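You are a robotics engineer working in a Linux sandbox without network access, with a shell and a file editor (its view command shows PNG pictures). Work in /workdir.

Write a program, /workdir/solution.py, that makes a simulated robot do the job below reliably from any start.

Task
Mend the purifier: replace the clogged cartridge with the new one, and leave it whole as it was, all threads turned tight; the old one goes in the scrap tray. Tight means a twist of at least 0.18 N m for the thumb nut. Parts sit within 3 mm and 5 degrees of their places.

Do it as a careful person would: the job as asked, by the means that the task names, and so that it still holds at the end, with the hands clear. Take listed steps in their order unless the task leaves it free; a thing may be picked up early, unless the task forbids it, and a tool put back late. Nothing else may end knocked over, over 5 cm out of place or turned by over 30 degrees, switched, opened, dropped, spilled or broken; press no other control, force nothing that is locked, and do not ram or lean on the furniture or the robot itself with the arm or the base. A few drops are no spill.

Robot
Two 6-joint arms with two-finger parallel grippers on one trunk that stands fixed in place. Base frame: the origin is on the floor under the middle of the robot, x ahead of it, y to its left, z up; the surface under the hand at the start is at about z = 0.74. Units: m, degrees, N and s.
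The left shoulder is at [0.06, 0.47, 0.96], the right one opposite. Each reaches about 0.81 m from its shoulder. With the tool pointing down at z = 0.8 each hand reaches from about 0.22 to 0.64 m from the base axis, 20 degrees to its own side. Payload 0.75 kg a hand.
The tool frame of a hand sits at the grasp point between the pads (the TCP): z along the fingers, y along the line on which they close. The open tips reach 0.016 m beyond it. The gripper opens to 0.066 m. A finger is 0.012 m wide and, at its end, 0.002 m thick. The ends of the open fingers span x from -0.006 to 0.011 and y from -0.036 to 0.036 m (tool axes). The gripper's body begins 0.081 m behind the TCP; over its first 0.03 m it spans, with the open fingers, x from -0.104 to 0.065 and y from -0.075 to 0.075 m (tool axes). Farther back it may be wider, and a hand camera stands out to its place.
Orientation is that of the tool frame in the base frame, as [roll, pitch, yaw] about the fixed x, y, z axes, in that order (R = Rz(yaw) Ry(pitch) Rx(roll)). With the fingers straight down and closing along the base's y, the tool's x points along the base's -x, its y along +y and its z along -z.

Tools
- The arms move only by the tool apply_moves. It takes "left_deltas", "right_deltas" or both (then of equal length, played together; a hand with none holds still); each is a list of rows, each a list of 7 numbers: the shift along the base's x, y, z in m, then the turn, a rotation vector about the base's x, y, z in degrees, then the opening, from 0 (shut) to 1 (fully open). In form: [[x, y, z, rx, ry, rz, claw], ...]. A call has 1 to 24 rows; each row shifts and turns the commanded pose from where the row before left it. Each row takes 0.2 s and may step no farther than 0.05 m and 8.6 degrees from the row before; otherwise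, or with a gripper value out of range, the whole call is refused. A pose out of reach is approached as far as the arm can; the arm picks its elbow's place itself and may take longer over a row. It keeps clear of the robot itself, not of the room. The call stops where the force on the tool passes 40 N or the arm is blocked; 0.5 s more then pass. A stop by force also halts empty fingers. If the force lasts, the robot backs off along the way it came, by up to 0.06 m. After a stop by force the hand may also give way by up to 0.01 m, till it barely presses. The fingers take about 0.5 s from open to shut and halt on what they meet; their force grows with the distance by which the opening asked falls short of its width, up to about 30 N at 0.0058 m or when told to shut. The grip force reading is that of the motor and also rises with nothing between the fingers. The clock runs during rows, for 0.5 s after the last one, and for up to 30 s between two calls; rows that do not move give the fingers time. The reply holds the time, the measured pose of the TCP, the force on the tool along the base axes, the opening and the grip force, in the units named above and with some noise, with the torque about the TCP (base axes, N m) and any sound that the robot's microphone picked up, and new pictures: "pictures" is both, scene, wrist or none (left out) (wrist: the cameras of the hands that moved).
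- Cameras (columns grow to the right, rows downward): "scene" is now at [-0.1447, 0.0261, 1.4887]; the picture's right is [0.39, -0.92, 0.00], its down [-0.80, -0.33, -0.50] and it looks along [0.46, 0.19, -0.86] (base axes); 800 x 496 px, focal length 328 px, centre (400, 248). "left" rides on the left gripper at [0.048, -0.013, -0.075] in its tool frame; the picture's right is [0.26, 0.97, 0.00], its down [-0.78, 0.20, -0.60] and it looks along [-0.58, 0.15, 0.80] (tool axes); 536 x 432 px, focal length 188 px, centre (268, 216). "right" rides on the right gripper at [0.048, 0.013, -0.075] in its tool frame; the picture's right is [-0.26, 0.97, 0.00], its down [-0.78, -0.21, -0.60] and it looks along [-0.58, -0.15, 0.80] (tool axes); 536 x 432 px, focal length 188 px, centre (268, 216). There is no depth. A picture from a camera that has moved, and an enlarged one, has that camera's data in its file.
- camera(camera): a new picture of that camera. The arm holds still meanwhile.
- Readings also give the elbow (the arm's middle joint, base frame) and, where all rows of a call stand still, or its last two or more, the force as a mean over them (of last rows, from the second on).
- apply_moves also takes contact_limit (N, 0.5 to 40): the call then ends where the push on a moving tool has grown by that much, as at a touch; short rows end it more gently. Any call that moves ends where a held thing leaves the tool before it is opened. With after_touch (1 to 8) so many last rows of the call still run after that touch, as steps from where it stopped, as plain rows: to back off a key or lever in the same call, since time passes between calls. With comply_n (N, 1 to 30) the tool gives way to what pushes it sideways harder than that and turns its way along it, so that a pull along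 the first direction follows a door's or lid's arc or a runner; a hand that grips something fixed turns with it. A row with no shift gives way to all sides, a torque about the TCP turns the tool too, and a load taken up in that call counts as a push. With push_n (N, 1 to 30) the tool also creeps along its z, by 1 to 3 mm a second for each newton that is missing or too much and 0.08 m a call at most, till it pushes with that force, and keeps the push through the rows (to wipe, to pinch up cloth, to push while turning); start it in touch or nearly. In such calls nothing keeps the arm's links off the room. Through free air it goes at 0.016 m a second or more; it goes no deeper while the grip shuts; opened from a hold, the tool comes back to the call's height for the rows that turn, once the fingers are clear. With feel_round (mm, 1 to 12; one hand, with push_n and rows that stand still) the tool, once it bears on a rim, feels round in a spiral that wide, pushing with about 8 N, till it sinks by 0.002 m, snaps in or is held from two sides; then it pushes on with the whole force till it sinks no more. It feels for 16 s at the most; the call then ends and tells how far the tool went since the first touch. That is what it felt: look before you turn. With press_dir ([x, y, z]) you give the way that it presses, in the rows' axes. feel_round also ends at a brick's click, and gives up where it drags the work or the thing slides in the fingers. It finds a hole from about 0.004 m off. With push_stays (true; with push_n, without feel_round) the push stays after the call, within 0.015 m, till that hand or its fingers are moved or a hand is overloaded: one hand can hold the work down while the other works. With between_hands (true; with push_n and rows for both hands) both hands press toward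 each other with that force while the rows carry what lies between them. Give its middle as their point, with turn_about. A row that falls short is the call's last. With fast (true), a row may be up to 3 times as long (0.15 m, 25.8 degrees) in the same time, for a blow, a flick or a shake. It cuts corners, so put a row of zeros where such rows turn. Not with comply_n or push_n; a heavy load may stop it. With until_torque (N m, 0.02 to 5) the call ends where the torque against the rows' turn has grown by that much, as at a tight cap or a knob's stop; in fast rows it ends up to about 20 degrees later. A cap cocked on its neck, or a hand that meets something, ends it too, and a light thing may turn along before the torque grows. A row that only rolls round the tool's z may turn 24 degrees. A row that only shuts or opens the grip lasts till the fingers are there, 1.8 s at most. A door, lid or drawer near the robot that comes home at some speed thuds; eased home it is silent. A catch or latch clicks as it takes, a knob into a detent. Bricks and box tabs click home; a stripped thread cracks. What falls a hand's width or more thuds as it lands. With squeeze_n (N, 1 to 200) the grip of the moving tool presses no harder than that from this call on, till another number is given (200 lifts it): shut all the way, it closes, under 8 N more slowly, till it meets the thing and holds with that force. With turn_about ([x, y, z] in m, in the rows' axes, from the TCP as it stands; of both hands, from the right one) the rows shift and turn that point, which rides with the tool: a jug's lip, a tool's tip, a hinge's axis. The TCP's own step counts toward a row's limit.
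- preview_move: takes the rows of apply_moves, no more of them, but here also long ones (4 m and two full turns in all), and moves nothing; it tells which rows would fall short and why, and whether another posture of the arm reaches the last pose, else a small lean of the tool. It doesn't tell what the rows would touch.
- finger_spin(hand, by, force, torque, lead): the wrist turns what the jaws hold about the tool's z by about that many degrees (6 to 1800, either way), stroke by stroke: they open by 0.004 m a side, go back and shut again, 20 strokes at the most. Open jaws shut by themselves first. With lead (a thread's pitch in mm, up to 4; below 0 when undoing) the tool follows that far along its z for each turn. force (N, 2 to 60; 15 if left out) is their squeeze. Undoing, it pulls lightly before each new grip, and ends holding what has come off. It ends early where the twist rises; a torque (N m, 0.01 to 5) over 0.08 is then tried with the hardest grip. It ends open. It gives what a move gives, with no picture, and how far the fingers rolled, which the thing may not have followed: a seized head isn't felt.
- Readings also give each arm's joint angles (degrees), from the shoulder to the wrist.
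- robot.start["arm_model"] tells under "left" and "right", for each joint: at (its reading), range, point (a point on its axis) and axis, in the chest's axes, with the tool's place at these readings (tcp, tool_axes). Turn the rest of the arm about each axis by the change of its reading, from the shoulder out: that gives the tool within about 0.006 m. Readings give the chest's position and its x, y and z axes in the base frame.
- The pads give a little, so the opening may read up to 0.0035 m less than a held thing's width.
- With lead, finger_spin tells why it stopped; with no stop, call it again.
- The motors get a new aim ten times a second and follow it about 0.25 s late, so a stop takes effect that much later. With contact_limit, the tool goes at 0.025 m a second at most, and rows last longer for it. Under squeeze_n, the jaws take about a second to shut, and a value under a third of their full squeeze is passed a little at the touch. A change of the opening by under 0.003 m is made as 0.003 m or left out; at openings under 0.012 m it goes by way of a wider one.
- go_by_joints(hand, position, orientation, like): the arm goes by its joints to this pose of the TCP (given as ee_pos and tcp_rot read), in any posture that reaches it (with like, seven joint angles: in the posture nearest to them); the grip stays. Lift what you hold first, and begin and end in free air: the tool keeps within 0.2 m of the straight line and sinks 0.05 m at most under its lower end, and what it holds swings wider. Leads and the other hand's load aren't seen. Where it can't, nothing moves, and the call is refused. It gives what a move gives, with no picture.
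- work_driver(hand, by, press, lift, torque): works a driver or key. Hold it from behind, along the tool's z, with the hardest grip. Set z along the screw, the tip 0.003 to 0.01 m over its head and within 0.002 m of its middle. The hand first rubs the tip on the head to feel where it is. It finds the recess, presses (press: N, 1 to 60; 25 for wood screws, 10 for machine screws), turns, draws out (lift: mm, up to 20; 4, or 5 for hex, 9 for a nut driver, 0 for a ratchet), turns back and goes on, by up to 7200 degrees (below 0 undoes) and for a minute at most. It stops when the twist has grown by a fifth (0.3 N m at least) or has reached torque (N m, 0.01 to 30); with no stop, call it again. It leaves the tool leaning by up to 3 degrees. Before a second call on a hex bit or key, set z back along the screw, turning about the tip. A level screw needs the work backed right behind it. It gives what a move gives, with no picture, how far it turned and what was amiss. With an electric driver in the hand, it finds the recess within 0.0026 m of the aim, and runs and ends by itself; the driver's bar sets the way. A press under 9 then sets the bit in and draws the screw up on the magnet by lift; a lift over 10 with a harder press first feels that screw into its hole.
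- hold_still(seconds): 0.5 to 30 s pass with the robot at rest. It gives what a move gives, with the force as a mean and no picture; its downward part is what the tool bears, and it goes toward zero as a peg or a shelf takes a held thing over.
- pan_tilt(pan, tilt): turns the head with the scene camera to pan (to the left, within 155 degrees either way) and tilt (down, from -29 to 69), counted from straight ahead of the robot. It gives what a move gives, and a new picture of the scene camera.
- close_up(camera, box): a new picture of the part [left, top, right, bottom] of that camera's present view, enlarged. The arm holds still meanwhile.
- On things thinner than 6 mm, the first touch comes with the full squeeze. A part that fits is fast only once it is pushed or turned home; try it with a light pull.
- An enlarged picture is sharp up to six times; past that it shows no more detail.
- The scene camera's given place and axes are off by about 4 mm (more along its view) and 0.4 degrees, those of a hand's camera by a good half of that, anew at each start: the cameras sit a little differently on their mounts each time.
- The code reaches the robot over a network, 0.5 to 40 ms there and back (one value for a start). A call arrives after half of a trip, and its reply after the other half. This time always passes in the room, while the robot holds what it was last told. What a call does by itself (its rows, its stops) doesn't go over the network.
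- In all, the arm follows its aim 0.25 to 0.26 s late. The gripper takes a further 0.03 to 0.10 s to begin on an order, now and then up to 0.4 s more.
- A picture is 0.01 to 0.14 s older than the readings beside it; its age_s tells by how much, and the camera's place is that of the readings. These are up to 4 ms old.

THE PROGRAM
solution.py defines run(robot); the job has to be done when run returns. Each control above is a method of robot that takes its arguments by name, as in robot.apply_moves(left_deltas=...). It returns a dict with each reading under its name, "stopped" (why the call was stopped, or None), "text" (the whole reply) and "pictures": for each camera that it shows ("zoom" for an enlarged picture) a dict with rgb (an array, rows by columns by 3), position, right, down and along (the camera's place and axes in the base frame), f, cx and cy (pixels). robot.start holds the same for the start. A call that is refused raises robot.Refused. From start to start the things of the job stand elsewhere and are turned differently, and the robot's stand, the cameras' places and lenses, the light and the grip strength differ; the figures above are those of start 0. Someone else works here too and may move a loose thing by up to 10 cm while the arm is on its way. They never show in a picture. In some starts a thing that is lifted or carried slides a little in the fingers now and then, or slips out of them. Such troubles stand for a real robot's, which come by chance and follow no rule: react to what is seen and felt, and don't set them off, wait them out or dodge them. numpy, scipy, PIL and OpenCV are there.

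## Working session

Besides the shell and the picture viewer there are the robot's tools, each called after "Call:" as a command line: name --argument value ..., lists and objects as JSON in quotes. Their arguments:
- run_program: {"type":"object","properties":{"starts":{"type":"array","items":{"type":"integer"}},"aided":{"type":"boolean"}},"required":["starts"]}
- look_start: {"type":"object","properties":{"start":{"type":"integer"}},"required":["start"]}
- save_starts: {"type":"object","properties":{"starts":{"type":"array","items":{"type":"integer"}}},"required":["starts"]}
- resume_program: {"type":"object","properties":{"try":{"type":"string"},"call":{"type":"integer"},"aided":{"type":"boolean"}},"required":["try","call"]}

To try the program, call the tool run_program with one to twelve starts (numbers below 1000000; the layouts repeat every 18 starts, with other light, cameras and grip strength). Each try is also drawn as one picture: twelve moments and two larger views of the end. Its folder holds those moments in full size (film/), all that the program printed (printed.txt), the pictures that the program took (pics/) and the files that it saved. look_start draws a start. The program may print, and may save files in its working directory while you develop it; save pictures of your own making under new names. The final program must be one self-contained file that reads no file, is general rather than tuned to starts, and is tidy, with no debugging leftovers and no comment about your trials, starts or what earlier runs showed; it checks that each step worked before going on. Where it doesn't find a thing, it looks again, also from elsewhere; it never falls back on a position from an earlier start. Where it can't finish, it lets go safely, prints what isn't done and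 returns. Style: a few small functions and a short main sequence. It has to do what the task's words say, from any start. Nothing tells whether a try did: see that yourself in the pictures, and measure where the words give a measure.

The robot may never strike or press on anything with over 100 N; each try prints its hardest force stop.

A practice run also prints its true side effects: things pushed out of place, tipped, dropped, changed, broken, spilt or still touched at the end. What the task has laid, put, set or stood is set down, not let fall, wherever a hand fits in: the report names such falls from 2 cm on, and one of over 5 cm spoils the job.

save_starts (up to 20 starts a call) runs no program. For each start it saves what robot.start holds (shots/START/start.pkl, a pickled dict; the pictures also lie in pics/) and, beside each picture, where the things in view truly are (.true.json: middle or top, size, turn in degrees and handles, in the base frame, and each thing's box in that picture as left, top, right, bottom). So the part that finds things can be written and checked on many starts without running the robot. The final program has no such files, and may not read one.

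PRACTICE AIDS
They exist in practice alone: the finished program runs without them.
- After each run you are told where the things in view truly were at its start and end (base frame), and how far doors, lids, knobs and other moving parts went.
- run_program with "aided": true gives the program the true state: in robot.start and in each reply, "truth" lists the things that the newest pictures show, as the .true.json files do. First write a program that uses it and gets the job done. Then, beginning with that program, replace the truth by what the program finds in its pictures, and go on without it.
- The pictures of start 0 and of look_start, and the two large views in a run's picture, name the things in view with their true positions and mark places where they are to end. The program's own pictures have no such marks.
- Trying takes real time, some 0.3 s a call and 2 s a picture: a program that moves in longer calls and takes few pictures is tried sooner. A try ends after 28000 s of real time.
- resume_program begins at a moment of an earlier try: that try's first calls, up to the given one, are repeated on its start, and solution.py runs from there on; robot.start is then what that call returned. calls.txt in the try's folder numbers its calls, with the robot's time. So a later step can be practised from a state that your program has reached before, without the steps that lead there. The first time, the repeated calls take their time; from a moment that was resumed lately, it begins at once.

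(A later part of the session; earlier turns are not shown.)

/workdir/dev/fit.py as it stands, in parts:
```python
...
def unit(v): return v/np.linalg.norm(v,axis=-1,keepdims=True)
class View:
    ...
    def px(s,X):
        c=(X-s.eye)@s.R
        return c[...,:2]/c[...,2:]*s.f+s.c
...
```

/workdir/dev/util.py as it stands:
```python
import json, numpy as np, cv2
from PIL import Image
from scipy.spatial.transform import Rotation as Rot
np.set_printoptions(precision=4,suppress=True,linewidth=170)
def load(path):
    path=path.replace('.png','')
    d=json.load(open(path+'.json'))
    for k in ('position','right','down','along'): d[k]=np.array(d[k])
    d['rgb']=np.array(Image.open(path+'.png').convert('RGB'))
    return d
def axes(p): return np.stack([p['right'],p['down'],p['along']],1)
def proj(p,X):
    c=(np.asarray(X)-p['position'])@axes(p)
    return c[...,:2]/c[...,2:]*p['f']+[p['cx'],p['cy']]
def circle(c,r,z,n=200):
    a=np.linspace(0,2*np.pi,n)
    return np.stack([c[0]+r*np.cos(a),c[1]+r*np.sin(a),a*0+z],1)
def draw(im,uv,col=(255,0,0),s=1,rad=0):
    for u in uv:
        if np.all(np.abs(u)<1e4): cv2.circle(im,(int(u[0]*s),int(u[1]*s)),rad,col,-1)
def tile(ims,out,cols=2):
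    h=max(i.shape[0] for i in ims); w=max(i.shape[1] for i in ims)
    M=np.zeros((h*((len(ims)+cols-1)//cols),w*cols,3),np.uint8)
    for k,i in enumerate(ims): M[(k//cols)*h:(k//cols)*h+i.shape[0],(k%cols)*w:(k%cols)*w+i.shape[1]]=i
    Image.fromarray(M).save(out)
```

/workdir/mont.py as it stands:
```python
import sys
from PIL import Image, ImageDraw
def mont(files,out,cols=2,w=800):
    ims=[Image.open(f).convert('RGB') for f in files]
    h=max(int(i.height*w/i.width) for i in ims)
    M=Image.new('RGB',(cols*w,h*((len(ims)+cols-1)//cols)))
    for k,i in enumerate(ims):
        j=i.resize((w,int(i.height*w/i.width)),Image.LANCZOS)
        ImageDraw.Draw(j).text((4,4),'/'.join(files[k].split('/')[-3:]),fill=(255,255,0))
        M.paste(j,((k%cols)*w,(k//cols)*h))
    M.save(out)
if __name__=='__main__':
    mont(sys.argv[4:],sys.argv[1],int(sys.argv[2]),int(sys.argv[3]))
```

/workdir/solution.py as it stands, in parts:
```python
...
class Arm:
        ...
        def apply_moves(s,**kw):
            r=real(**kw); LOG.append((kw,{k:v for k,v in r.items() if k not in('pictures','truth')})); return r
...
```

View /tmp/a.png

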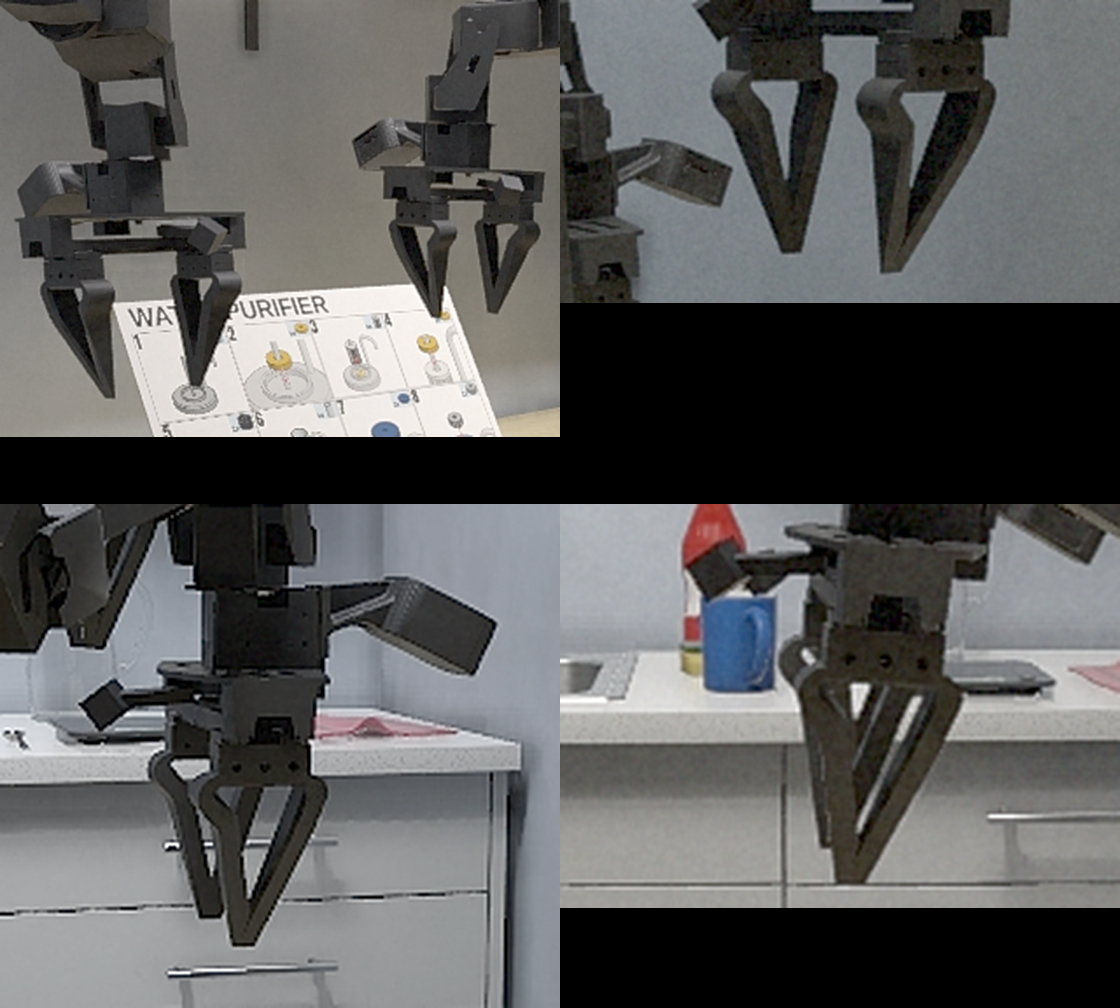

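```bash
cd /workdir/dev; cat > t7.py <<'E'
from util import *
from fit import *
import pickle
from scipy.optimize import least_squares
def tool(pic,r,side):
    R=Rot.from_euler('xyz',r[side+'_tcp_rot'],degrees=True).as_matrix()
    return (pic['position']-r[side+'_ee_pos'])@R, R.T@axes(pic)
def mk(pic,e,a):
    p=dict(pic); p['position']=e; p['right'],p['down'],p['along']=a.T; return View(p)
G=[]
for st in (1,25):
    LOG,PICS,S=pickle.load(open(f'../runs/005_start{st}/log.pkl','rb'))
    for side in('left','right'):
        e,a=tool(S and load(f'../runs/005_start{st}/pics/000_{side}'),S,side)
        G.append((st,side,e,[(mk(p,e,a),r[side+'_width']) for s_,r,p in PICS if s_==side][:2]))
for st in (4,9,16,20):
    LOG,T,AM=pickle.load(open(f'../runs/004_start{st}/log.pkl','rb')); side=LOG[0][1]
    E=[tool(p,r,side) for _,_,r,p in LOG]; e=np.median([x[0] for x in E],0); a=np.mean([x[1] for x in E],0)
    G.append((st,side,e,[(mk(LOG[k][3],e,a),.066) for k in (0,1,17,18)]))
def lines(x,w):
    xa,xb,th,sb,sa,so=x
    P=[];T=[]
    for s in(-1,1):
        for a,d,L in (([xa,0,16],[-1,0,0],xa-xb),([xb,0,16],[-sb,0,-1],22),([xa,th,16],[sa,so,-1],22)):
            t=np.linspace(.08,.92,14)[:,None]*L
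            P.append((np.array(a)+t*d+[0,w*500,0])*[1,s,1]/1000); T.append(np.tile(unit(np.array(d)*[1,s,1.]),(14,1)))
    return np.concatenate(P),np.concatenate(T)
def match(v,X,T,s):
    uv=v.px(X); t=unit(v.px(X+1e-4*T)-uv); n=np.c_[-t[:,1],t[:,0]]
    k=np.arange(-2.5*s-1,2.5*s+1.1,.25)
    q=(uv[:,None]+k[None,:,None]*n[:,None]).astype(np.float32)
    I=cv2.remap(cv2.GaussianBlur(v.rgb.astype(np.float32).sum(2),(0,0),.8),q[...,0],q[...,1],cv2.INTER_LINEAR)
    g=np.abs(I[:,4:]-I[:,:-4]); i=g.argmax(1)
    return uv+n*k[2:-2][i][:,None],n,np.clip(g.max(1)/40,0,1)
x=np.array([8,-2,1.5,.35,.2,.3]); off=np.zeros((len(G),3))
for s in (10,8,6,4,3,2,2,1.5,1.5):
    M=[[match(v,lines(x,w)[0]-off[i]/1000,lines(x,w)[1],s) for v,w in g[3]] for i,g in enumerate(G)]
    def res(z):
        o=[]; O=z[6:].reshape(-1,3)
        for i,g in enumerate(G):
            for (v,w),(u,n,W) in zip(g[3],M[i]): o.append(((v.px(lines(z[:6],w)[0]-O[i]/1000)-u)*n).sum(1)*W)
        return np.r_[np.concatenate(o),O.ravel()*.1]
    r=least_squares(res,np.r_[x,off.ravel()],loss='cauchy',f_scale=s/3); x=r.x[:6]; off=r.x[6:].reshape(-1,3)
print(x,np.median(np.abs(r.fun)))
for g,o in zip(G,off): print(g[0],g[1],g[2]*1000,o,g[2]*1000+o)
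ims=[]
for i in (0,1,4,5):
    v,w=G[i][3][1]; im=v.rgb.copy(); draw(im,v.px(lines(x,w)[0]-off[i]/1000)+.5,rad=1); ims.append(im[100:400])
tile(ims,'/tmp/a.png')
E
python3 t7.py
```

```text
[ 8.4316 -1.0809  2.8282  0.2053  0.2095  0.4083] 0.2856851000030072
1 left [ 48.3658 -11.2671 -75.0409] [-1.1188 -1.603  -2.6083] [ 47.247  -12.8701 -77.6491]
1 right [ 48.2183  13.3909 -75.4189] [-0.4848  1.0999 -3.2844] [ 47.7335  14.4908 -78.7034]
25 left [ 48.798  -12.0285 -75.1173] [ 1.115  -1.229  -4.1515] [ 49.9129 -13.2575 -79.2688]
25 right [ 48.6907  12.8923 -75.9654] [-1.5192  0.3404 -0.6949] [ 47.1716  13.2327 -76.6603]
4 left [ 48.65   -12.5899 -75.0349] [-2.0918 -0.8072 -0.2577] [ 46.5582 -13.3972 -75.2926]
9 right [ 48.2771  12.2678 -75.6062] [ 0.806   0.7103 -0.7213] [ 49.0831  12.9781 -76.3275]
16 left [ 46.4373 -12.4392 -75.0576] [ 2.1505 -2.7624 -2.6939] [ 48.5878 -15.2016 -77.7515]
20 right [ 47.1947  11.8765 -75.7177] [ 1.1097 -1.4231 -2.7188] [ 48.3044  10.4534 -78.4365]
```

View /tmp/a.png

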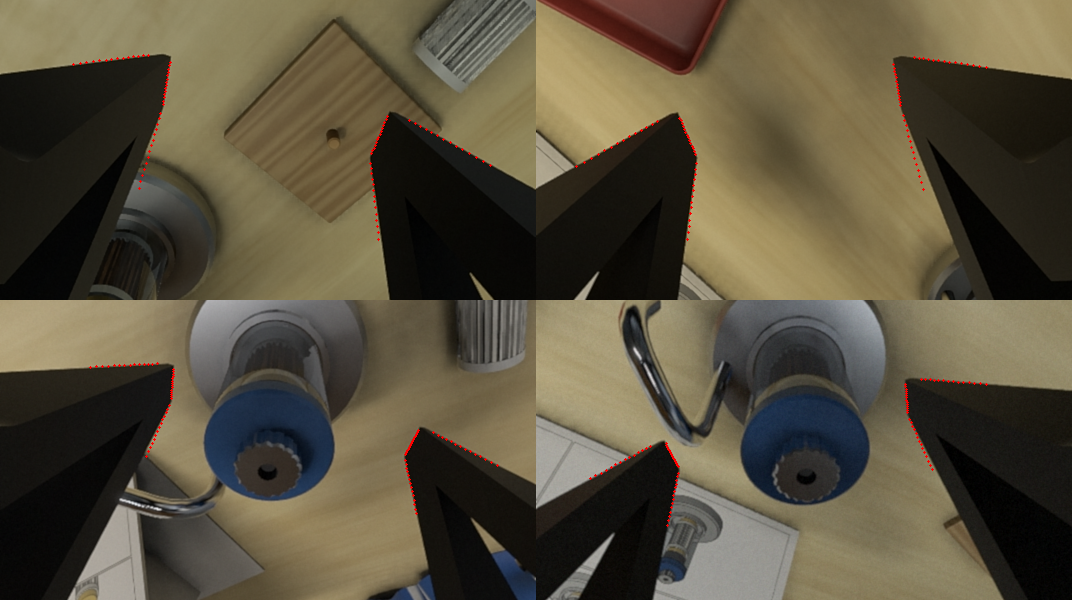

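```bash
cd /workdir/dev; python3 - <<'E'
s=open('t7.py').read()
s=s.replace("xa,xb,th,sb,sa,so=x","xa,xb,th,sb,sa,so,si,y0=x").replace("[-sb,0,-1]","[-sb,si,-1]").replace("[0,w*500,0]","[0,w*500+y0,0]")
s=s.replace("x=np.array([8,-2,1.5,.35,.2,.3])","x=np.array([8,-2,2,.35,.2,.3,.05,0])").replace("z[6:]","z[8:]").replace("z[:6]","z[:8]").replace("r.x[:6]","r.x[:8]").replace("r.x[6:]","r.x[8:]")
s=s.replace("][:2]))","][:3]))").replace("(10,8,6,4,3,2,2,1.5,1.5)","(10,8,6,6,4,4,3,3,2,2,1.5,1.5)")
s=s.replace("O.ravel()*.1]","O.ravel()*.1,(O[4:,:2]-[[-.9,-1.23],[1.58,.95],[1.1,-2.65],[.65,-1.93]]).ravel()*.5]")
open('t7.py','w').write(s)
E
python3 t7.py
```

```text
[ 8.7361 -0.918   2.5712  0.3546  0.2041  0.4238  0.0972 -0.1068] 0.2508448733447425
1 left [ 48.3658 -11.2671 -75.0409] [-0.9998 -1.6364 -2.3212] [ 47.366  -12.9036 -77.3621]
1 right [ 48.2183  13.3909 -75.4189] [-0.3753  1.0665 -2.9679] [ 47.843   14.4574 -78.3869]
25 left [ 48.798  -12.0285 -75.1173] [ 1.1954 -1.1988 -3.8008] [ 49.9934 -13.2274 -78.918 ]
25 right [ 48.6907  12.8923 -75.9654] [-1.4215  0.2929 -0.3164] [ 47.2693  13.1852 -76.2818]
4 left [ 48.65   -12.5899 -75.0349] [-1.9977 -0.8564  0.0212] [ 46.6524 -13.4464 -75.0137]
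9 right [ 48.2771  12.2678 -75.6062] [ 0.9265  0.7202 -0.4984] [ 49.2037  12.988  -76.1046]
16 left [ 46.4373 -12.4392 -75.0576] [ 2.2825 -2.7555 -2.4232] [ 48.7199 -15.1947 -77.4808]
20 right [ 47.1947  11.8765 -75.7177] [ 1.2313 -1.3921 -2.5051] [ 48.426   10.4844 -78.2228]
```

View /tmp/a.png

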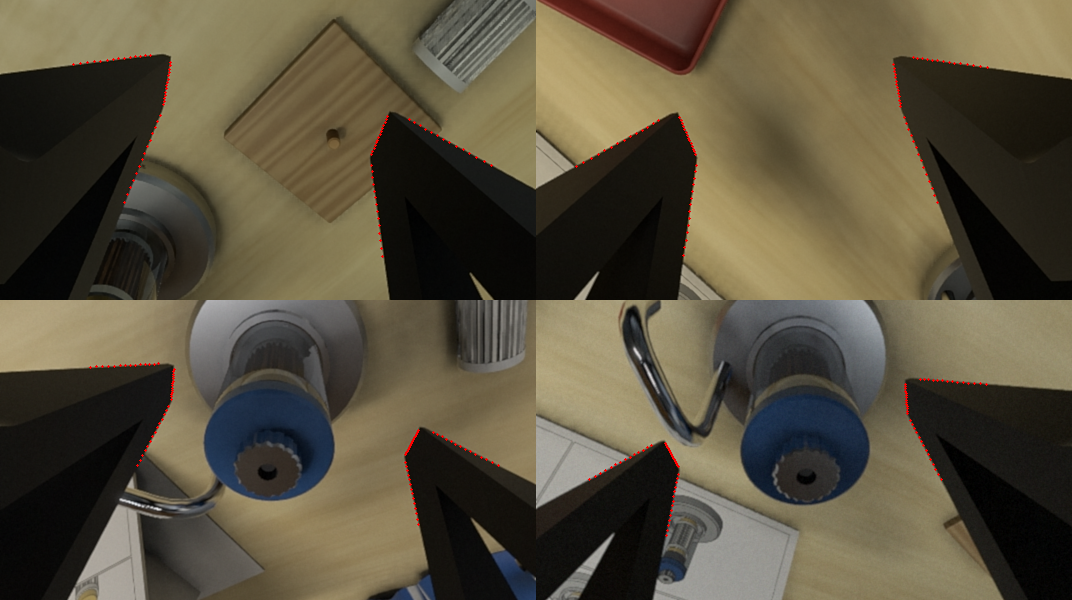

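```bash
cd /workdir
cat > part1.py <<'E'
"""Replace the clogged cartridge of a water purifier, guided by the hand cameras."""
import cv2
import numpy as np
from scipy import ndimage
from scipy.spatial.transform import Rotation

UP = np.array([0.0, 0.0, 1.0])
JOINTS = [0, 1, 3, 4, 5, 6]
FRICTION = np.radians([0.07, 0.62, 0.48, 0.05, 0.18, 0.08])
OPEN = 0.066


def unit(v):
    return v / np.linalg.norm(v, axis=-1, keepdims=True)


def turn(rotvec):
    return Rotation.from_rotvec(rotvec).as_matrix()


def rotvec(R):
    return Rotation.from_matrix(R).as_rotvec()


def tool_axes(heading, lean=0.0):
    """Fingers down, camera behind them as seen along the heading, tips leaning forward."""
    return Rotation.from_euler("yz", [-lean, heading]).as_matrix() @ np.diag([-1.0, 1.0, -1.0])


def camera_axes(picture):
    return turn(rotvec(np.stack([picture["right"], picture["down"], picture["along"]], 1)))


class Arm:
    """One arm, moved in true coordinates: its readings plus calibrated joint offsets."""

    def __init__(self, robot, side):
        self.robot, self.side = robot, side
        self.sign = 1 if side == "left" else -1
        model, chest = robot.start["arm_model"][side], np.array(robot.start["chest position"])
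        self.axes = unit(np.array(model["axis"])[JOINTS])
        self.points = np.array(model["point"])[JOINTS] + chest
        self.home = np.radians(model["at"])[JOINTS]
        self.limits = np.radians(model["range"])[JOINTS]
        self.home_pose = np.array(model["tcp"]) + chest, turn(rotvec(np.array(model["tool_axes"]).T))
        self.offsets, self.lag, self.claw = np.zeros(6), np.zeros(6), 1.0
        self.note(robot.start)
        p, R = self.fk(self.read)[:2]
        picture = robot.start["pictures"][side]
        self.given_eye, self.eye_axes = (picture["position"] - p) @ R, R.T @ camera_axes(picture)
        self.eye = self.given_eye

    def fk(self, q):
        """Tool position, tool axes and Jacobian at these joint angles."""
        R, t, axes, points = np.eye(3), np.zeros(3), [], []
        for axis, point, r in zip(self.axes, self.points, turn(self.axes * (q - self.home)[:, None])):
            axes.append(R @ axis)
            points.append(R @ point + t)
            R, t = R @ r, t + R @ (point - r @ point)
        p = R @ self.home_pose[0] + t
        return p, R @ self.home_pose[1], np.r_[np.cross(axes, p - np.array(points)).T, np.transpose(axes)]

    def ik(self, p, R, q):
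        for _ in range(40):
            here, axes, J = self.fk(q)
            step = np.linalg.solve(J.T @ J + 2e-5 * np.eye(6), J.T @ np.r_[p - here, rotvec(R @ axes.T)])
            q = q + step / max(1.0, np.abs(step).max() / 0.3)
            q[2] = max(q[2], np.radians(6))
            if np.abs(step).max() < 1e-5:
                break
        return q

    def note(self, reply):
        self.reply, self.width = reply, reply[self.side + "_width"]
        R = Rotation.from_euler("xyz", reply[self.side + "_tcp_rot"], degrees=True).as_matrix()
        self.read = self.ik(np.array(reply[self.side + "_ee_pos"]), R,
                            np.radians(reply[self.side + "_joint angles"])[JOINTS])

    @property
    def pose(self):
        return self.fk(self.read + self.offsets)[:2]

    def move(self, p, R, step=0.035, rest=1, **options):
        """Go in a straight line, leading each joint by its friction so that none hangs back."""
        p0, R0 = self.pose
        spin = rotvec(R @ R0.T)
        count = int(np.clip(np.ceil(max(np.linalg.norm(p - p0) / step, np.linalg.norm(spin) / 0.11)), 1, 60))
        start = q = self.read
        lag, rows = self.lag, []
        aim = self.fk(q + lag)
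        for share in np.arange(1, count + 1) / count:
            new = self.ik(p0 + share * (p - p0), turn(share * spin) @ R0, q + self.offsets) - self.offsets
            way = np.sign(new - q) * (np.abs(new - q) * count > 6e-4)
            lag = np.where(way == 0, 0.8 * lag, way * np.maximum(way * lag, FRICTION))
            q, before, aim = new, aim, self.fk(new + lag)
            rows.append([*(aim[0] - before[0]), *np.degrees(rotvec(aim[1] @ before[1].T)), self.claw])
        rows += [[0, 0, 0, 0, 0, 0, self.claw]] * rest
        self.play(rows, **options)
        way = np.sign(self.read - start) * (np.abs(self.read - start) > 0.008)
        self.lag = np.where(way == 0, q + lag - self.read, way * FRICTION)
        if self.reply["stopped"]:
            self.lag = np.zeros(6)
        return not self.reply["stopped"]

    def play(self, rows, **options):
        for first in range(0, len(rows), 24):
            some = np.array(rows[first:first + 24], float).tolist()
            self.note(self.robot.apply_moves(**{self.side + "_deltas": some}, **options))
            if self.reply["stopped"]:
                break
E
cat > tail.py <<'E'

import pickle
def run(robot):
    rng=np.random.default_rng(0); out=open('out.txt','w'); np.set_printoptions(precision=2,suppress=True,linewidth=160)
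    a=Arm(robot,'left'); b=Arm(robot,'right')
    b.move(np.array([.25,-.35,1.05]),tool_axes(0)); E=[]
    for k in range(14):
        p=np.array([.40,.10,.95])+rng.normal(size=3)*[.02,.03,.015]; R=tool_axes(-.8+rng.normal()*.3,.1)
        e=[]
        for i in range(5):
            a.move(p,R); P,RR=a.pose; e.append(np.r_[(P-p)*1000@tool_axes(-.8),np.degrees(rotvec(RR@R.T))])
            print(k,i,e[-1],np.degrees(a.lag),file=out)
        for i,dz in enumerate((-.01,-.02,-.04,-.03,-.02,0)):
            a.move(p+UP*dz,R,step=.005); P,RR=a.pose; e.append(np.r_[(P-p-UP*dz)*1000@tool_axes(-.8),np.degrees(rotvec(RR@R.T))])
            print(k,dz,e[-1],np.degrees(a.lag),file=out)
        E.append(e)
    print(np.sqrt(np.mean(np.square(E),0)))
E
cat part1.py tail.py > solution.py
```

```text
(no output)
```

Call:
run_program --starts '[7]'

```text
start 7: the program ran to its end; ended at 190 s after 155 calls; force stops 0; side effects: none; picture: runs/006_start7/film.png
truly, at the start (base frame, m): purifier base middle [0.398, 0.077, 0.811], turned -118.0 degrees; centring ring middle [0.401, 0.084, 0.766], turned -118.0 degrees; centring ring middle [0.401, 0.084, 0.834], turned -118.0 degrees; carbon block middle [0.401, 0.084, 0.849], turned -118.0 degrees; clear housing middle [0.401, 0.084, 0.812], turned -118.0 degrees; housing lid middle [0.401, 0.084, 0.864], turned -118.0 degrees; new cartridge middle [0.453, 0.271, 0.78], turned 61.0 degrees; thumb nut middle [0.401, 0.084, 0.879], turned -118.0 degrees; clogged cartridge middle [0.401, 0.084, 0.8], turned -118.0 degrees; filter scrap top [0.459, -0.314, 0.744], turned -91.0 degrees; scrap tray middle [0.459, -0.314, 0.755], turned -91.0 degrees; leaflet middle [0.646, -0.208, 0.873], turned -92.0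 degrees; parts board middle [0.485, 0.251, 0.752], turned -79.0 degrees
truly, at the end (base frame, m): purifier base middle [0.398, 0.077, 0.811], turned -118.0 degrees; centring ring middle [0.401, 0.084, 0.766], turned -118.0 degrees; centring ring middle [0.401, 0.084, 0.834], turned -118.0 degrees; carbon block middle [0.401, 0.084, 0.849], turned -118.0 degrees; clear housing middle [0.401, 0.084, 0.812], turned -118.0 degrees; housing lid middle [0.401, 0.084, 0.864], turned -118.0 degrees; new cartridge middle [0.453, 0.271, 0.78], turned 61.0 degrees; thumb nut middle [0.401, 0.084, 0.879], turned -118.0 degrees; clogged cartridge middle [0.401, 0.084, 0.8], turned -118.0 degrees; filter scrap top [0.459, -0.314, 0.744], turned -91.0 degrees; parts board middle [0.485, 0.251, 0.752], turned -79.0 degrees; scrap tray middle [0.459, -0.314, 0.755], turned -91.0 degrees; leaflet middle [0.646, -0.208, 0.873], turned -92.0 degrees
[[0.88 1.09 2.7  0.46 0.67 0.28]
 [0.83 0.84 1.29 0.21 0.21 0.23]
 [0.45 0.88 1.68 0.18 0.16 0.23]
 [0.87 0.79 1.51 0.19 0.21 0.21]
 [0.71 0.53 1.29 0.17 0.18 0.16]
 [0.94 0.83 2.98 0.27 0.26 0.19]
 [0.58 0.67 1.41 0.12 0.15 0.16]
 [0.54 0.62 1.19 0.16 0.16 0.16]
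 [0.91 0.43 2.8  0.22 0.3  0.17]
 [0.62 0.7  2.61 0.26 0.16 0.19]
 [0.57 0.51 1.48 0.2  0.15 0.15]]
```

```bash
cd /workdir; sed -n 12,44p runs/006_start7/out.txt
```

```text
1 0 [-0.13 -0.8  -1.44  0.45 -0.22 -0.09] [ 0.07 -0.62  0.48 -0.05  0.18  0.08]
1 1 [ 0.52  0.11 -0.64  0.15  0.06  0.17] [-0.09 -0.6   0.59  0.12 -0.46 -0.27]
1 2 [-0.05 -0.17  0.36 -0.26 -0.05  0.14] [-0.04 -0.35  0.3  -0.   -0.18 -0.37]
1 3 [ 0.73 -0.25 -0.84 -0.07  0.07 -0.15] [-0.02  0.8  -0.6  -0.17  0.13 -0.18]
1 4 [-0.75 -0.15 -1.24 -0.31 -0.14  0.04] [ 0.01  0.91 -0.55 -0.28 -0.02  0.08]
1 -0.01 [ 2.23  0.51  0.36 -0.08 -0.15 -0.04] [ 0.04  1.46  0.48 -0.22 -0.18  0.12]
1 -0.02 [-0.12 -0.52 -0.54  0.08  0.34  0.15] [ 0.04  0.62  0.92 -0.15 -0.18  0.05]
1 -0.04 [-0.67  0.76  0.06  0.09 -0.25  0.08] [ 0.    0.62  0.48 -0.05 -0.18 -0.08]
1 -0.03 [ 0.02 -0.52  3.46  0.31  0.55  0.16] [ 0.02 -1.19 -0.48  0.05  0.18 -0.17]
1 -0.02 [-0.47 -0.02 -0.34 -0.17 -0.1   0.15] [ 0.02 -0.62 -0.48 -0.08  0.18 -0.3 ]
1 0 [ 0.17  0.19  0.16 -0.17 -0.1   0.25] [ 0.04 -0.62 -0.48 -0.05  0.18 -0.53]
2 0 [ 1.41  0.36 -2.85 -0.26  0.3  -0.21] [ 0.07  0.62 -0.48  0.05 -0.06 -0.08]
2 1 [-1.98  0.41  0.45  0.02 -0.12  0.24] [ 0.09  0.62 -0.48 -0.05 -0.31  0.08]
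2 2 [ 0.48 -0.69  3.15  0.3   0.3  -0.17] [ 0.01 -0.96  0.48 -0.01 -0.4   0.05]
2 3 [ 1.11 -0.63  2.15  0.16  0.16 -0.17] [-0.14 -0.98  0.01 -0.09 -0.24  0.19]
2 4 [ 1.76  0.14  0.55  0.3   0.3  -0.17] [-0.12 -0.73 -0.64 -0.16  0.18  0.4 ]
2 -0.01 [ 1.06  0.58 -0.65 -0.05 -0.19  0.14] [-0.07  1.    0.48 -0.02 -0.18  0.24]
2 -0.02 [ 0.41 -0.33  0.35 -0.05  0.09 -0.18] [-0.03  0.62  0.48 -0.08 -0.18  0.14]
2 -0.04 [ 0.62 -0.27 -3.85 -0.19 -0.05 -0.08] [-0.02  0.62  0.48 -0.17 -0.18  0.25]
2 -0.03 [-1.01 -0.6  -1.05 -0.19 -0.05  0.02] [-0.04 -0.66 -0.48 -0.25  0.18  0.22]
2 -0.02 [ 0.14  0.38  4.55  0.52  0.23 -0.35] [-0.02 -1.23 -0.48 -0.14  0.18  0.25]
2 0 [-0.35  0.6   5.35  0.52  0.23  0.05] [ 0.01 -0.62 -0.48  0.2   0.18  0.2 ]
3 0 [ 1.31 -0.26 -2.89 -0.32  0.39 -0.03] [ 0.24 -0.62  0.48  0.05 -0.18 -0.08]
3 1 [-0.87  0.13 -2.79 -0.49 -0.3  -0.18] [ 0.31  0.97 -0.52 -0.15 -0.18  0.35]
3 2 [-1.02 -0.29 -1.29 -0.4  -0.25 -0.18] [ 0.31  1.14 -0.57 -0.23  0.52  0.57]
3 3 [1.82 0.23 0.91 0.43 0.5  0.2 ] [ 0.3   1.02 -0.52 -0.35  0.18  0.44]
3 4 [ 0.19  0.33 -0.29 -0.15 -0.09  0.02] [ 0.35 -0.45  0.26 -0.37 -0.18 -0.05]
3 -0.01 [ 1.25  0.24 -3.29 -0.26 -0.28 -0.37] [ 0.36  1.29  0.48 -0.17 -0.18  0.35]
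3 -0.02 [ 0.05  0.19 -1.09  0.11  0.07  0.12] [ 0.19  0.62  0.7  -0.06 -0.18  0.08]
3 -0.04 [ 0.4   0.11  0.01 -0.06 -0.04  0.12] [ 0.07  0.62  0.48  0.05 -0.18 -0.2 ]
3 -0.03 [-0.09  0.47  3.81  0.21  0.48  0.09] [ 0.2  -1.17 -0.48 -0.25  0.18 -0.03]
3 -0.02 [-0.86  0.98  0.11  0.06  0.15  0.11] [ 0.36 -0.62 -0.48 -0.35  0.18  0.16]
3 0 [-1.02 -0.58  0.01 -0.09 -0.17  0.13] [ 0.26 -0.62 -0.48 -0.24  0.18 -0.1 ]
```

```bash
cd /workdir; python3 - <<'E'
s=open('part1.py').read()
s=s.replace("from scipy.spatial.transform","from scipy.optimize import least_squares\nfrom scipy.spatial import ConvexHull\nfrom scipy.spatial.transform")
s=s.replace("def move(self, p, R, step=0.035, rest=1, **options):","def move(self, p, R, step=0.035, rest=1, touch=False, **options):")
s=s.replace("lag = np.where(way == 0, 0.8 * lag, way * np.maximum(way * lag, FRICTION))","lag = np.where(way == 0, 0.8 * np.clip(lag, -FRICTION, FRICTION), way * FRICTION)")
s=s.replace("""        self.lag = np.where(way == 0, q + lag - self.read, way * FRICTION)
""","""        seen = q + lag - self.read
        usual = np.where(way == 0, np.clip(seen, -FRICTION, FRICTION), way * FRICTION)
        self.lag = seen if touch else 0.6 * usual + 0.4 * seen
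""")
s+='''
    def settle(self, p, R, within=0.001, tries=5):
        """Move, and correct until the readings say that the tool is there."""
        for _ in range(tries):
            self.move(p, R)
            if np.linalg.norm((self.pose[0] - p) * [1, 1, 0.5]) < within:
                return True
        return False

    def grip(self, width, **options):
        self.claw = float(np.clip(width / OPEN, 0, 1))
        self.play([[0, 0, 0, 0, 0, 0, self.claw]], **options)

    def look(self, at=None, zoom=2.0):
        """A picture of the hand camera, enlarged about these points if there are any."""
        if at is None:
            return View(self, self.robot.camera(camera=self.side)["pictures"][self.side])
        whole = self.robot.start["pictures"][self.side]
        p, R = self.pose
        seen = (np.atleast_2d(at) - p - R @ self.eye) @ R @ self.eye_axes
        uv = seen[:, :2] / seen[:, 2:] * whole["f"] + [whole["cx"], whole["cy"]]
        size = np.array(whole["rgb"].shape[1::-1])
        half = size / zoom / 2
        middle = np.clip((uv.min(0) + uv.max(0)) / 2, half, size - half)
        box = np.r_[middle - half, middle + half].round().astype(int).tolist()
        return View(self, self.robot.close_up(camera=self.side, box=box)["pictures"]["zoom"])
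'''
open('part1.py','w').write(s)
E
cat > part2.py <<'E'


class View:
    """A hand camera's picture, with the camera's calibrated place."""

    def __init__(self, arm, picture):
        self.arm, self.rgb, self.width = arm, picture["rgb"], arm.width
        self.f, self.centre = picture["f"], np.array([picture["cx"], picture["cy"]]) - 0.5
        R = camera_axes(picture) @ arm.eye_axes.T
        self.read = arm.ik(picture["position"] - R @ arm.given_eye, R, arm.read)
        self.place()
        self.log = np.log(cv2.GaussianBlur(self.rgb.astype(np.float32), (0, 0), 1.0) + 15)
        self.slopes = [cv2.Sobel(self.log, -1, *order) / 8 for order in ((1, 0), (0, 1))]

    def place(self):
        self.tcp, self.tool = self.arm.fk(self.read + self.arm.offsets)[:2]
        self.eye, self.axes = self.tcp + self.tool @ self.arm.eye, self.tool @ self.arm.eye_axes

    def pixel(self, X):
        seen = (X - self.eye) @ self.axes
        return seen[..., :2] / np.maximum(seen[..., 2:], 1e-3) * self.f + self.centre

    def sample(self, image, uv):
        uv = uv.astype(np.float32)
        return cv2.remap(image, uv[..., 0], uv[..., 1], cv2.INTER_LINEAR)

    def edge(self, uv, normal):
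        """Colour change across an edge, for rows of pixels with one normal to a row."""
        gx, gy = (self.sample(slope, uv) for slope in self.slopes)
        return np.linalg.norm(gx * normal[:, None, :1] + gy * normal[:, None, 1:], axis=-1)

    def shows(self, X):
        """Which points lie in the picture and not behind a finger."""
        uv = self.pixel(X)
        shown = np.all((uv > 3) & (uv < np.array(self.rgb.shape[1::-1]) - 4), axis=-1)
        for side in (1, -1):
            start, end = (((P - self.tcp) @ self.tool) * [1, side, 1] - [0, self.width / 2, 0] for P in (X, self.eye))
            a, b = (P @ FINGER_PLANES[:, :3].T + FINGER_PLANES[:, 3] - 0.0008 for P in (start, end))
            share = a / (a - b + 1e-12)
            enter = np.where(a > b, share, 0).max(-1).clip(0)
            leave = np.where(a < b, share, 1).min(-1)
            shown &= enter >= leave
        return shown


FINGER = np.array([(8.7, 0, 16), (-1, 0, 16), (8.7, 2.6, 16), (-1, 2.6, 16), (-26, 6, -50), (-26, 30, -50),
                   (22, 6, -45), (22, 29, -45), (33, 6, -55), (33, 30, -55), (-26, 6, -74), (22, 6, -72),
                   (-26, 34, -74), (22, 34, -72)]) / 1000
FINGER_PLANES = ConvexHull(FINGER).equations


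class Shape:
    """A round thing: solid cylinders (radius, foot, top) and the rims (radius, height) that show as edges."""

    def __init__(self, solids, rims, sides=()):
        self.solids, self.rims, self.sides = (np.array(rows, float) / 1000 for rows in (solids, rims, sides))

    def hides(self, P, eye):
        d = eye - P
        hidden = np.zeros(len(P), bool)
        for radius, foot, top in self.solids:
            t0, t1 = np.sort([(foot + 2e-4 - P[:, 2]) / d[:, 2], (top - 2e-4 - P[:, 2]) / d[:, 2]], 0).clip(0, 1)
            t = np.clip(-(P * d)[:, :2].sum(1) / (d * d)[:, :2].sum(1), t0, t1)
            hidden |= (t1 > t0) & (np.linalg.norm((P + t[:, None] * d)[:, :2], axis=1) < radius - 2e-4)
        return hidden

    def outline(self, eye):
        """Points and directions of the edges that show from this eye, in the thing's own axes."""
        P, T = [], []
        for radius, height in self.rims:
            a = np.linspace(0, 2 * np.pi, int(24 + radius * 2500), endpoint=False)
            P.append(np.c_[radius * np.cos(a), radius * np.sin(a), 0 * a + height])
            T.append(np.c_[-np.sin(a), np.cos(a), 0 * a])
        for radius, foot, top in self.sides:
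            z = np.arange(foot + 0.001, top, 0.003)
            for a in np.arctan2(eye[1], eye[0]) + np.array([1, -1]) * np.arccos(min(1, radius / np.hypot(*eye[:2]))):
                P.append(np.c_[0 * z + radius * np.cos(a), 0 * z + radius * np.sin(a), z])
                T.append(np.tile(UP, (len(z), 1)))
        P, T = np.concatenate(P), np.concatenate(T)
        keep = ~self.hides(P, eye)
        return P[keep], T[keep]


def trace(view, shape, p, R, cover=None):
    """The shape's visible edge points at this pose, their pixels and their normals in the picture."""
    P, T = shape.outline((view.eye - p) @ R)
    X, T = P @ R.T + p, T @ R.T
    keep = view.shows(X)
    if cover:
        keep &= ~cover[0].hides((X - cover[1]) @ cover[2], (view.eye - cover[1]) @ cover[2])
    return with_normals(view, X[keep], T[keep])


def with_normals(view, X, T):
    uv = view.pixel(X)
    along = unit(view.pixel(X + 1e-4 * T) - uv + 1e-12)
    return X, uv, np.c_[-along[:, 1], along[:, 0]]


def best_shifts(view, uv, normal, reach, count=1):
    """The shifts in the picture, in pixels, that lay these edge points best on real edges."""
    steps = np.arange(-reach, reach + 0.1, 2.0)
    shifts = np.stack(np.meshgrid(steps, steps), -1).reshape(-1, 2)
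    strength = view.edge(uv[:, None] + shifts, normal)
    score = (strength / (strength + 0.04)).mean(0).reshape(len(steps), -1)
    score = (score * (score == ndimage.maximum_filter(score, 5))).ravel()
    return shifts[np.argsort(-score)[:count]]


def edge_offsets(view, uv, normal, spread):
    """How far the nearest real edge lies from each point, and how much to trust it."""
    steps = np.arange(-2.5 * spread - 1, 2.5 * spread + 1.1, 0.5)
    strength = view.edge(uv[:, None] + steps[:, None] * normal[:, None], normal)
    a, b, c = strength[:, :-2], strength[:, 1:-1], strength[:, 2:]
    peak = (b > a) & (b >= c)
    offset = np.where(peak, steps[1:-1] + 0.25 * (a - c) / np.minimum(a - 2 * b + c, -1e-9), 0)
    weight = peak * b ** 2 / (b ** 2 + 0.03 ** 2) * np.exp(-0.5 * (offset / spread) ** 2)
    weight /= np.maximum(weight.sum(1, keepdims=True), 1)
    return (weight * offset).sum(1) / (weight.sum(1) + 1e-9), weight.sum(1)


def refine(view, shape, p, R, slack, cover=None):
    """Pull a pose onto the picture's edges; slack is how far its place and tilt may be off."""
    p0, R0 = p, R
    for spread in (5, 4, 3, 3, 2, 2, 1.5, 1, 1, 1):
        X, uv, normal = trace(view, shape, p, R, cover)
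        if len(X) < 20:
            return 0.0, p0, R0
        offset, weight = edge_offsets(view, uv, normal, spread)
        moves = list(np.eye(3)) + [np.cross(axis, X - p) for axis in R.T[:2]]
        J = np.stack([((view.pixel(X + 1e-5 * move) - uv) * normal).sum(1) / 1e-5 for move in moves], 1)
        gone = np.r_[p - p0, (rotvec(R @ R0.T) @ R)[:2]]
        A = J.T * weight / spread ** 2
        step = np.linalg.solve(A @ J + np.diag(slack ** -2.0), A @ offset - gone / slack ** 2)
        p, R = p + step[:3], turn(R[:, :2] @ step[3:]) @ R
    return weight.mean(), p, R


def fit(view, shape, p, R=np.eye(3), reach=0.01, depth=0.003, tilt=0.001, cover=None):
    """Quality, foot point and axes of a shape that stands within reach of this pose."""
    X, uv, normal = trace(view, shape, p, R, cover)
    if len(X) < 20:
        return 0.0, p, R
    ray = X.mean(0) - view.eye
    scale = ray @ view.axes[:, 2] / view.f
    slack = np.array([0.02, 0.02, depth, tilt, tilt])
    fits = []
    for shift in best_shifts(view, uv, normal, min(reach / scale, 80), 3):
        moved = ray + view.axes[:, :2] @ shift * scale
        fits.append(refine(view, shape, p + moved * ray[2] / moved[2] - ray, R, slack, cover))
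    return max(fits, key=lambda found: found[0])


def calibrate_camera(arm):
    """Find where the camera sits on the hand, from the outlines of the open fingertips."""
    p, R = arm.pose
    view = arm.look(p + 0.008 * R[:, 2], 3.0)
    lines = [((8.7, 0, 16), (-9.6, 0, 0)), ((-0.9, 0, 16), (-7.8, 2.1, -22)), ((8.7, 2.6, 16), (4.5, 9.3, -22))]
    share = np.linspace(0.08, 0.92, 14)[:, None]
    P = np.concatenate([((a + share * d) / 1000 + [0, arm.width / 2, 0]) * [1, s, 1] for s in (1, -1) for a, d in lines])
    T = np.repeat([unit(np.multiply(d, [1, s, 1])) for s in (1, -1) for _, d in lines], len(share), 0)
    for spread in (0, 10, 6, 4, 3, 2, 1.5, 1):
        X, uv, normal = with_normals(view, P @ view.tool.T + view.tcp, T @ view.tool.T)
        if spread:
            offset, weight = edge_offsets(view, uv, normal, spread)
            weight = weight * view.edge((uv + offset[:, None] * normal)[:, None], normal)[:, 0].clip(0, 0.1) * 10
        else:
            offset, weight = normal @ best_shifts(view, uv, normal, 40)[0], np.ones(len(X))
        J = np.stack([((view.pixel(X - 1e-5 * axis) - uv) * normal).sum(1) / 1e-5 for axis in view.tool.T], 1)
        arm.eye = arm.eye + np.linalg.solve(J.T * weight @ J + np.eye(3) * 1e5, J.T * weight @ offset)
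        view.place()
    return weight.mean()


def calibrate_joints(arm, sights):
    """Find the joint offsets under which all these sights show one upright purifier on the table."""
    seen = [(view.read, (p + 0.13 * R[:, 2] - view.tcp) @ view.tool, R[:, 2] @ view.tool) for view, p, R in sights]

    def misfit(x):
        errors = [x[:6] / np.radians([1.0, 1.0, 1.0, 3.0, 3.0, 3.0]), [(x[8] - TABLE) / 0.003]]
        for read, top, axis in seen:
            p, R = arm.fk(read + x[:6])[:2]
            errors += [(p + R @ top - x[6:] - 0.13 * UP) / 0.0004, (R @ axis)[:2] / 0.002]
        return np.concatenate(errors)

    x = least_squares(misfit, np.r_[arm.offsets, sights[0][1]], loss="soft_l1", x_scale=0.01).x
    arm.offsets = x[:6]
    return x[6:]


TABLE = 0.74
BASE = Shape([(62, 0, 19), (59, 0, 22), (35, 22, 30)], [(62, 19), (59, 22)])
WHOLE = Shape([(62, 0, 19), (59, 0, 22), (29, 22, 130.5), (27.5, 130, 132), (14, 137, 147)],
              [(62, 19), (59, 22), (29, 122), (29, 130.5), (4.2, 147)], [(29, 122, 130.5)])
E
cat > harness.py <<'E'


import pickle, json, time
np.set_printoptions(precision=4,suppress=True,linewidth=170)
OUT=open('out.txt','w')
def say(*a):
    print(*a,file=OUT); OUT.flush()
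class Spy:
    def __init__(s,robot): s.r=robot; s.start=robot.start; s.Refused=robot.Refused; s.n=0; s.truth=robot.start.get('truth')
    def __getattr__(s,name):
        def f(**kw):
            r=getattr(s.r,name)(**kw); s.n+=1
            if r.get('truth'): s.truth=r['truth']
            side=kw.get('hand') or ('left' if 'left_deltas' in kw else 'right' if 'right_deltas' in kw else None)
            if side:
                extra=r['text'].split('clock:')[0].strip()
                say(f"   #{s.n} {name} t={r['clock']} {side[0]} p={r[side+'_ee_pos']} F={r[side+'_wrist_force']} w={r[side+'_width']} g={r[side+'_grasp_force']}",r['stopped'] or '',extra if extra not in('done','') else '',[(k,v) for k,v in r.items() if 'sound' in k] or '')
            else: say(f"   #{s.n} {name}",kw)
            return r
        return f
VIEWS=[]
_init=View.__init__
def _view(s,arm,pic):
    _init(s,arm,pic); s.n=arm.robot.n
    VIEWS.append(dict(n=s.n,side=arm.side,pic=pic,width=arm.width,offsets=arm.offsets.copy(),eye=arm.eye.copy(),read=s.read,truth=arm.robot.truth))
View.__init__=_view
def dump(robot):
    pickle.dump((VIEWS,robot.start),open('views.pkl','wb'))
E
cat > tail.py <<'E'

def run(robot):
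    robot=Spy(robot)
    try: go(robot)
    finally: dump(robot)
def go(robot):
    T={t['name']:t for t in robot.start['truth']}
    c=np.array(T['thumb nut']['centre']); c[2]=TABLE
    a=Arm(robot,'left'); b=Arm(robot,'right')
    b.move(np.array([.25,-.35,1.05]),tool_axes(0))
    H=np.radians(T['thumb nut']['yaw']+70); u=np.array([np.cos(H),np.sin(H),0]); v=np.cross(UP,u); R=tool_axes(H)
    a.move(c-u*.1+UP*.24,R); say('cam',calibrate_camera(a),a.eye,a.given_eye)
    S=[]
    for du,dv,dz in((-.05,.04,.21),(-.05,-.04,.21),(-.01,0,.19)):
        a.move(c+u*du+v*dv+UP*dz,R,rest=2); w=a.look([c,c+UP*.15]); q,p,Q=fit(w,WHOLE,c,reach=.025,depth=.02,tilt=.1); say(q,p,Q[:,2]); S.append((w,p,Q))
    c=calibrate_joints(a,S); say(c,np.degrees(a.offsets))
    def aim(z,shape):
        a.settle(c+UP*z,R); w=a.look([c,c+UP*.15]); q,p,Q=fit(w,shape,c,reach=.004,tilt=.02 if shape is WHOLE else .001); say('aim',q,p,Q[:,2]); return p+Q[:,2]*.13-UP*.13
    c=aim(.18,WHOLE); a.grip(.045)
    a.settle(c+UP*.1505,R,.0008); a.look([c,c+UP*.15])
    for k in range(4):
        r=robot.finger_spin(hand='left',by=-1080,lead=-1.5); a.note(r); say(r['text']); a.look([c,c+UP*.15])
        if a.width<.029: break
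    a.claw=0; a.lag*=0
    spots=[np.array([x,y,TABLE]) for x,y in((.31,.19),(.52,.13),(.31,.30),(.39,.25),(.38,.36))]
    def park(k,hold,wide):
        a.look([c,c+UP*.15]); s=spots[k]; Rs=tool_axes(-.6)
        a.move(np.r_[s[:2],a.pose[0][2]],Rs); a.settle(s+UP*(hold+.015),Rs,.002,2); a.look(s+UP*hold/2)
        a.move(s+UP*(hold-.003),Rs,step=.005,touch=True); say('down',a.pose[0]-s); a.grip(wide); say('open',a.pose[0]-s)
        a.move(s+UP*(hold+.05),Rs,step=.01); a.look(s+UP*hold/2); a.move(s+UP*.2,Rs)
    a.move(a.pose[0]+UP*.025,R,step=.005); park(0,.0185,.045)
    def take(z,wide,lift):
        a.grip(wide); a.move(c+UP*.19,R); a.look([c,c+UP*.15]); a.settle(c+UP*(z+.04),R); a.move(c+UP*z,R,step=.006); say('at',a.pose[0]-c); a.look([c,c+UP*.15]); a.grip(0); a.look([c,c+UP*.15])
        for h in np.linspace(0,lift,4)[1:]: a.move(c+UP*(z+h),R,step=.008); say('up',a.pose[0]-c)
    take(.122,.066,.132); park(1,.100,.066)
    take(.120,.054,.06); park(2,.022,.054)
    take(.108,.05,.065); park(3,.018,.05)
    take(.085,.054,.125); park(4,.055,.054)
    a.move(c+UP*.19,R); a.look([c,c+UP*.15]);a.move(c+UP*.17-u*.04,R); a.look([c,c+UP*.15],2)
E
cat part1.py part2.py harness.py tail.py > solution.py
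```

```text
(no output)
```

Call:
run_program --starts '[7]' --aided true

```text
start 7: the program ran to its end; ended at 486 s after 131 calls; force stops 6, the hardest at 58 N; side effects: none; picture: runs/007_start7/film.png
truly, at the start (base frame, m): purifier base middle [0.398, 0.077, 0.811], turned -118.0 degrees; centring ring middle [0.401, 0.084, 0.766], turned -118.0 degrees; centring ring middle [0.401, 0.084, 0.834], turned -118.0 degrees; carbon block middle [0.401, 0.084, 0.849], turned -118.0 degrees; clear housing middle [0.401, 0.084, 0.812], turned -118.0 degrees; housing lid middle [0.401, 0.084, 0.864], turned -118.0 degrees; new cartridge middle [0.453, 0.271, 0.78], turned 61.0 degrees; thumb nut middle [0.401, 0.084, 0.879], turned -118.0 degrees; clogged cartridge middle [0.401, 0.084, 0.8], turned -118.0 degrees; filter scrap top [0.459, -0.314, 0.744], turned -91.0 degrees; scrap tray middle [0.459, -0.314, 0.755], turned -91.0 degrees; leaflet middle [0.646, -0.208, 0.873], turned -92.0 degrees; parts board middle [0.485, 0.251, 0.752], turned -79.0 degrees
truly, at the end (base frame, m): purifier base middle [0.311, 0.196, 0.811], turned -50.0 degrees; centring ring middle [0.307, 0.201, 0.766], turned -47.0 degrees; centring ring middle [0.306, 0.202, 0.834], turned -52.0 degrees; carbon block middle [0.306, 0.202, 0.849], turned -51.0 degrees; clear housing middle [0.306, 0.201, 0.812], turned -47.0 degrees; housing lid middle [0.306, 0.201, 0.864], turned 9.0 degrees; new cartridge middle [0.458, 0.275, 0.78], turned 60.0 degrees; clogged cartridge middle [0.307, 0.201, 0.8], turned -47.0 degrees; filter scrap top [0.459, -0.314, 0.744], turned -91.0 degrees; parts board middle [0.485, 0.251, 0.752], turned -79.0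 degrees; scrap tray middle [0.459, -0.314, 0.755], turned -91.0 degrees; leaflet middle [0.646, -0.208, 0.873], turned -92.0 degrees
```

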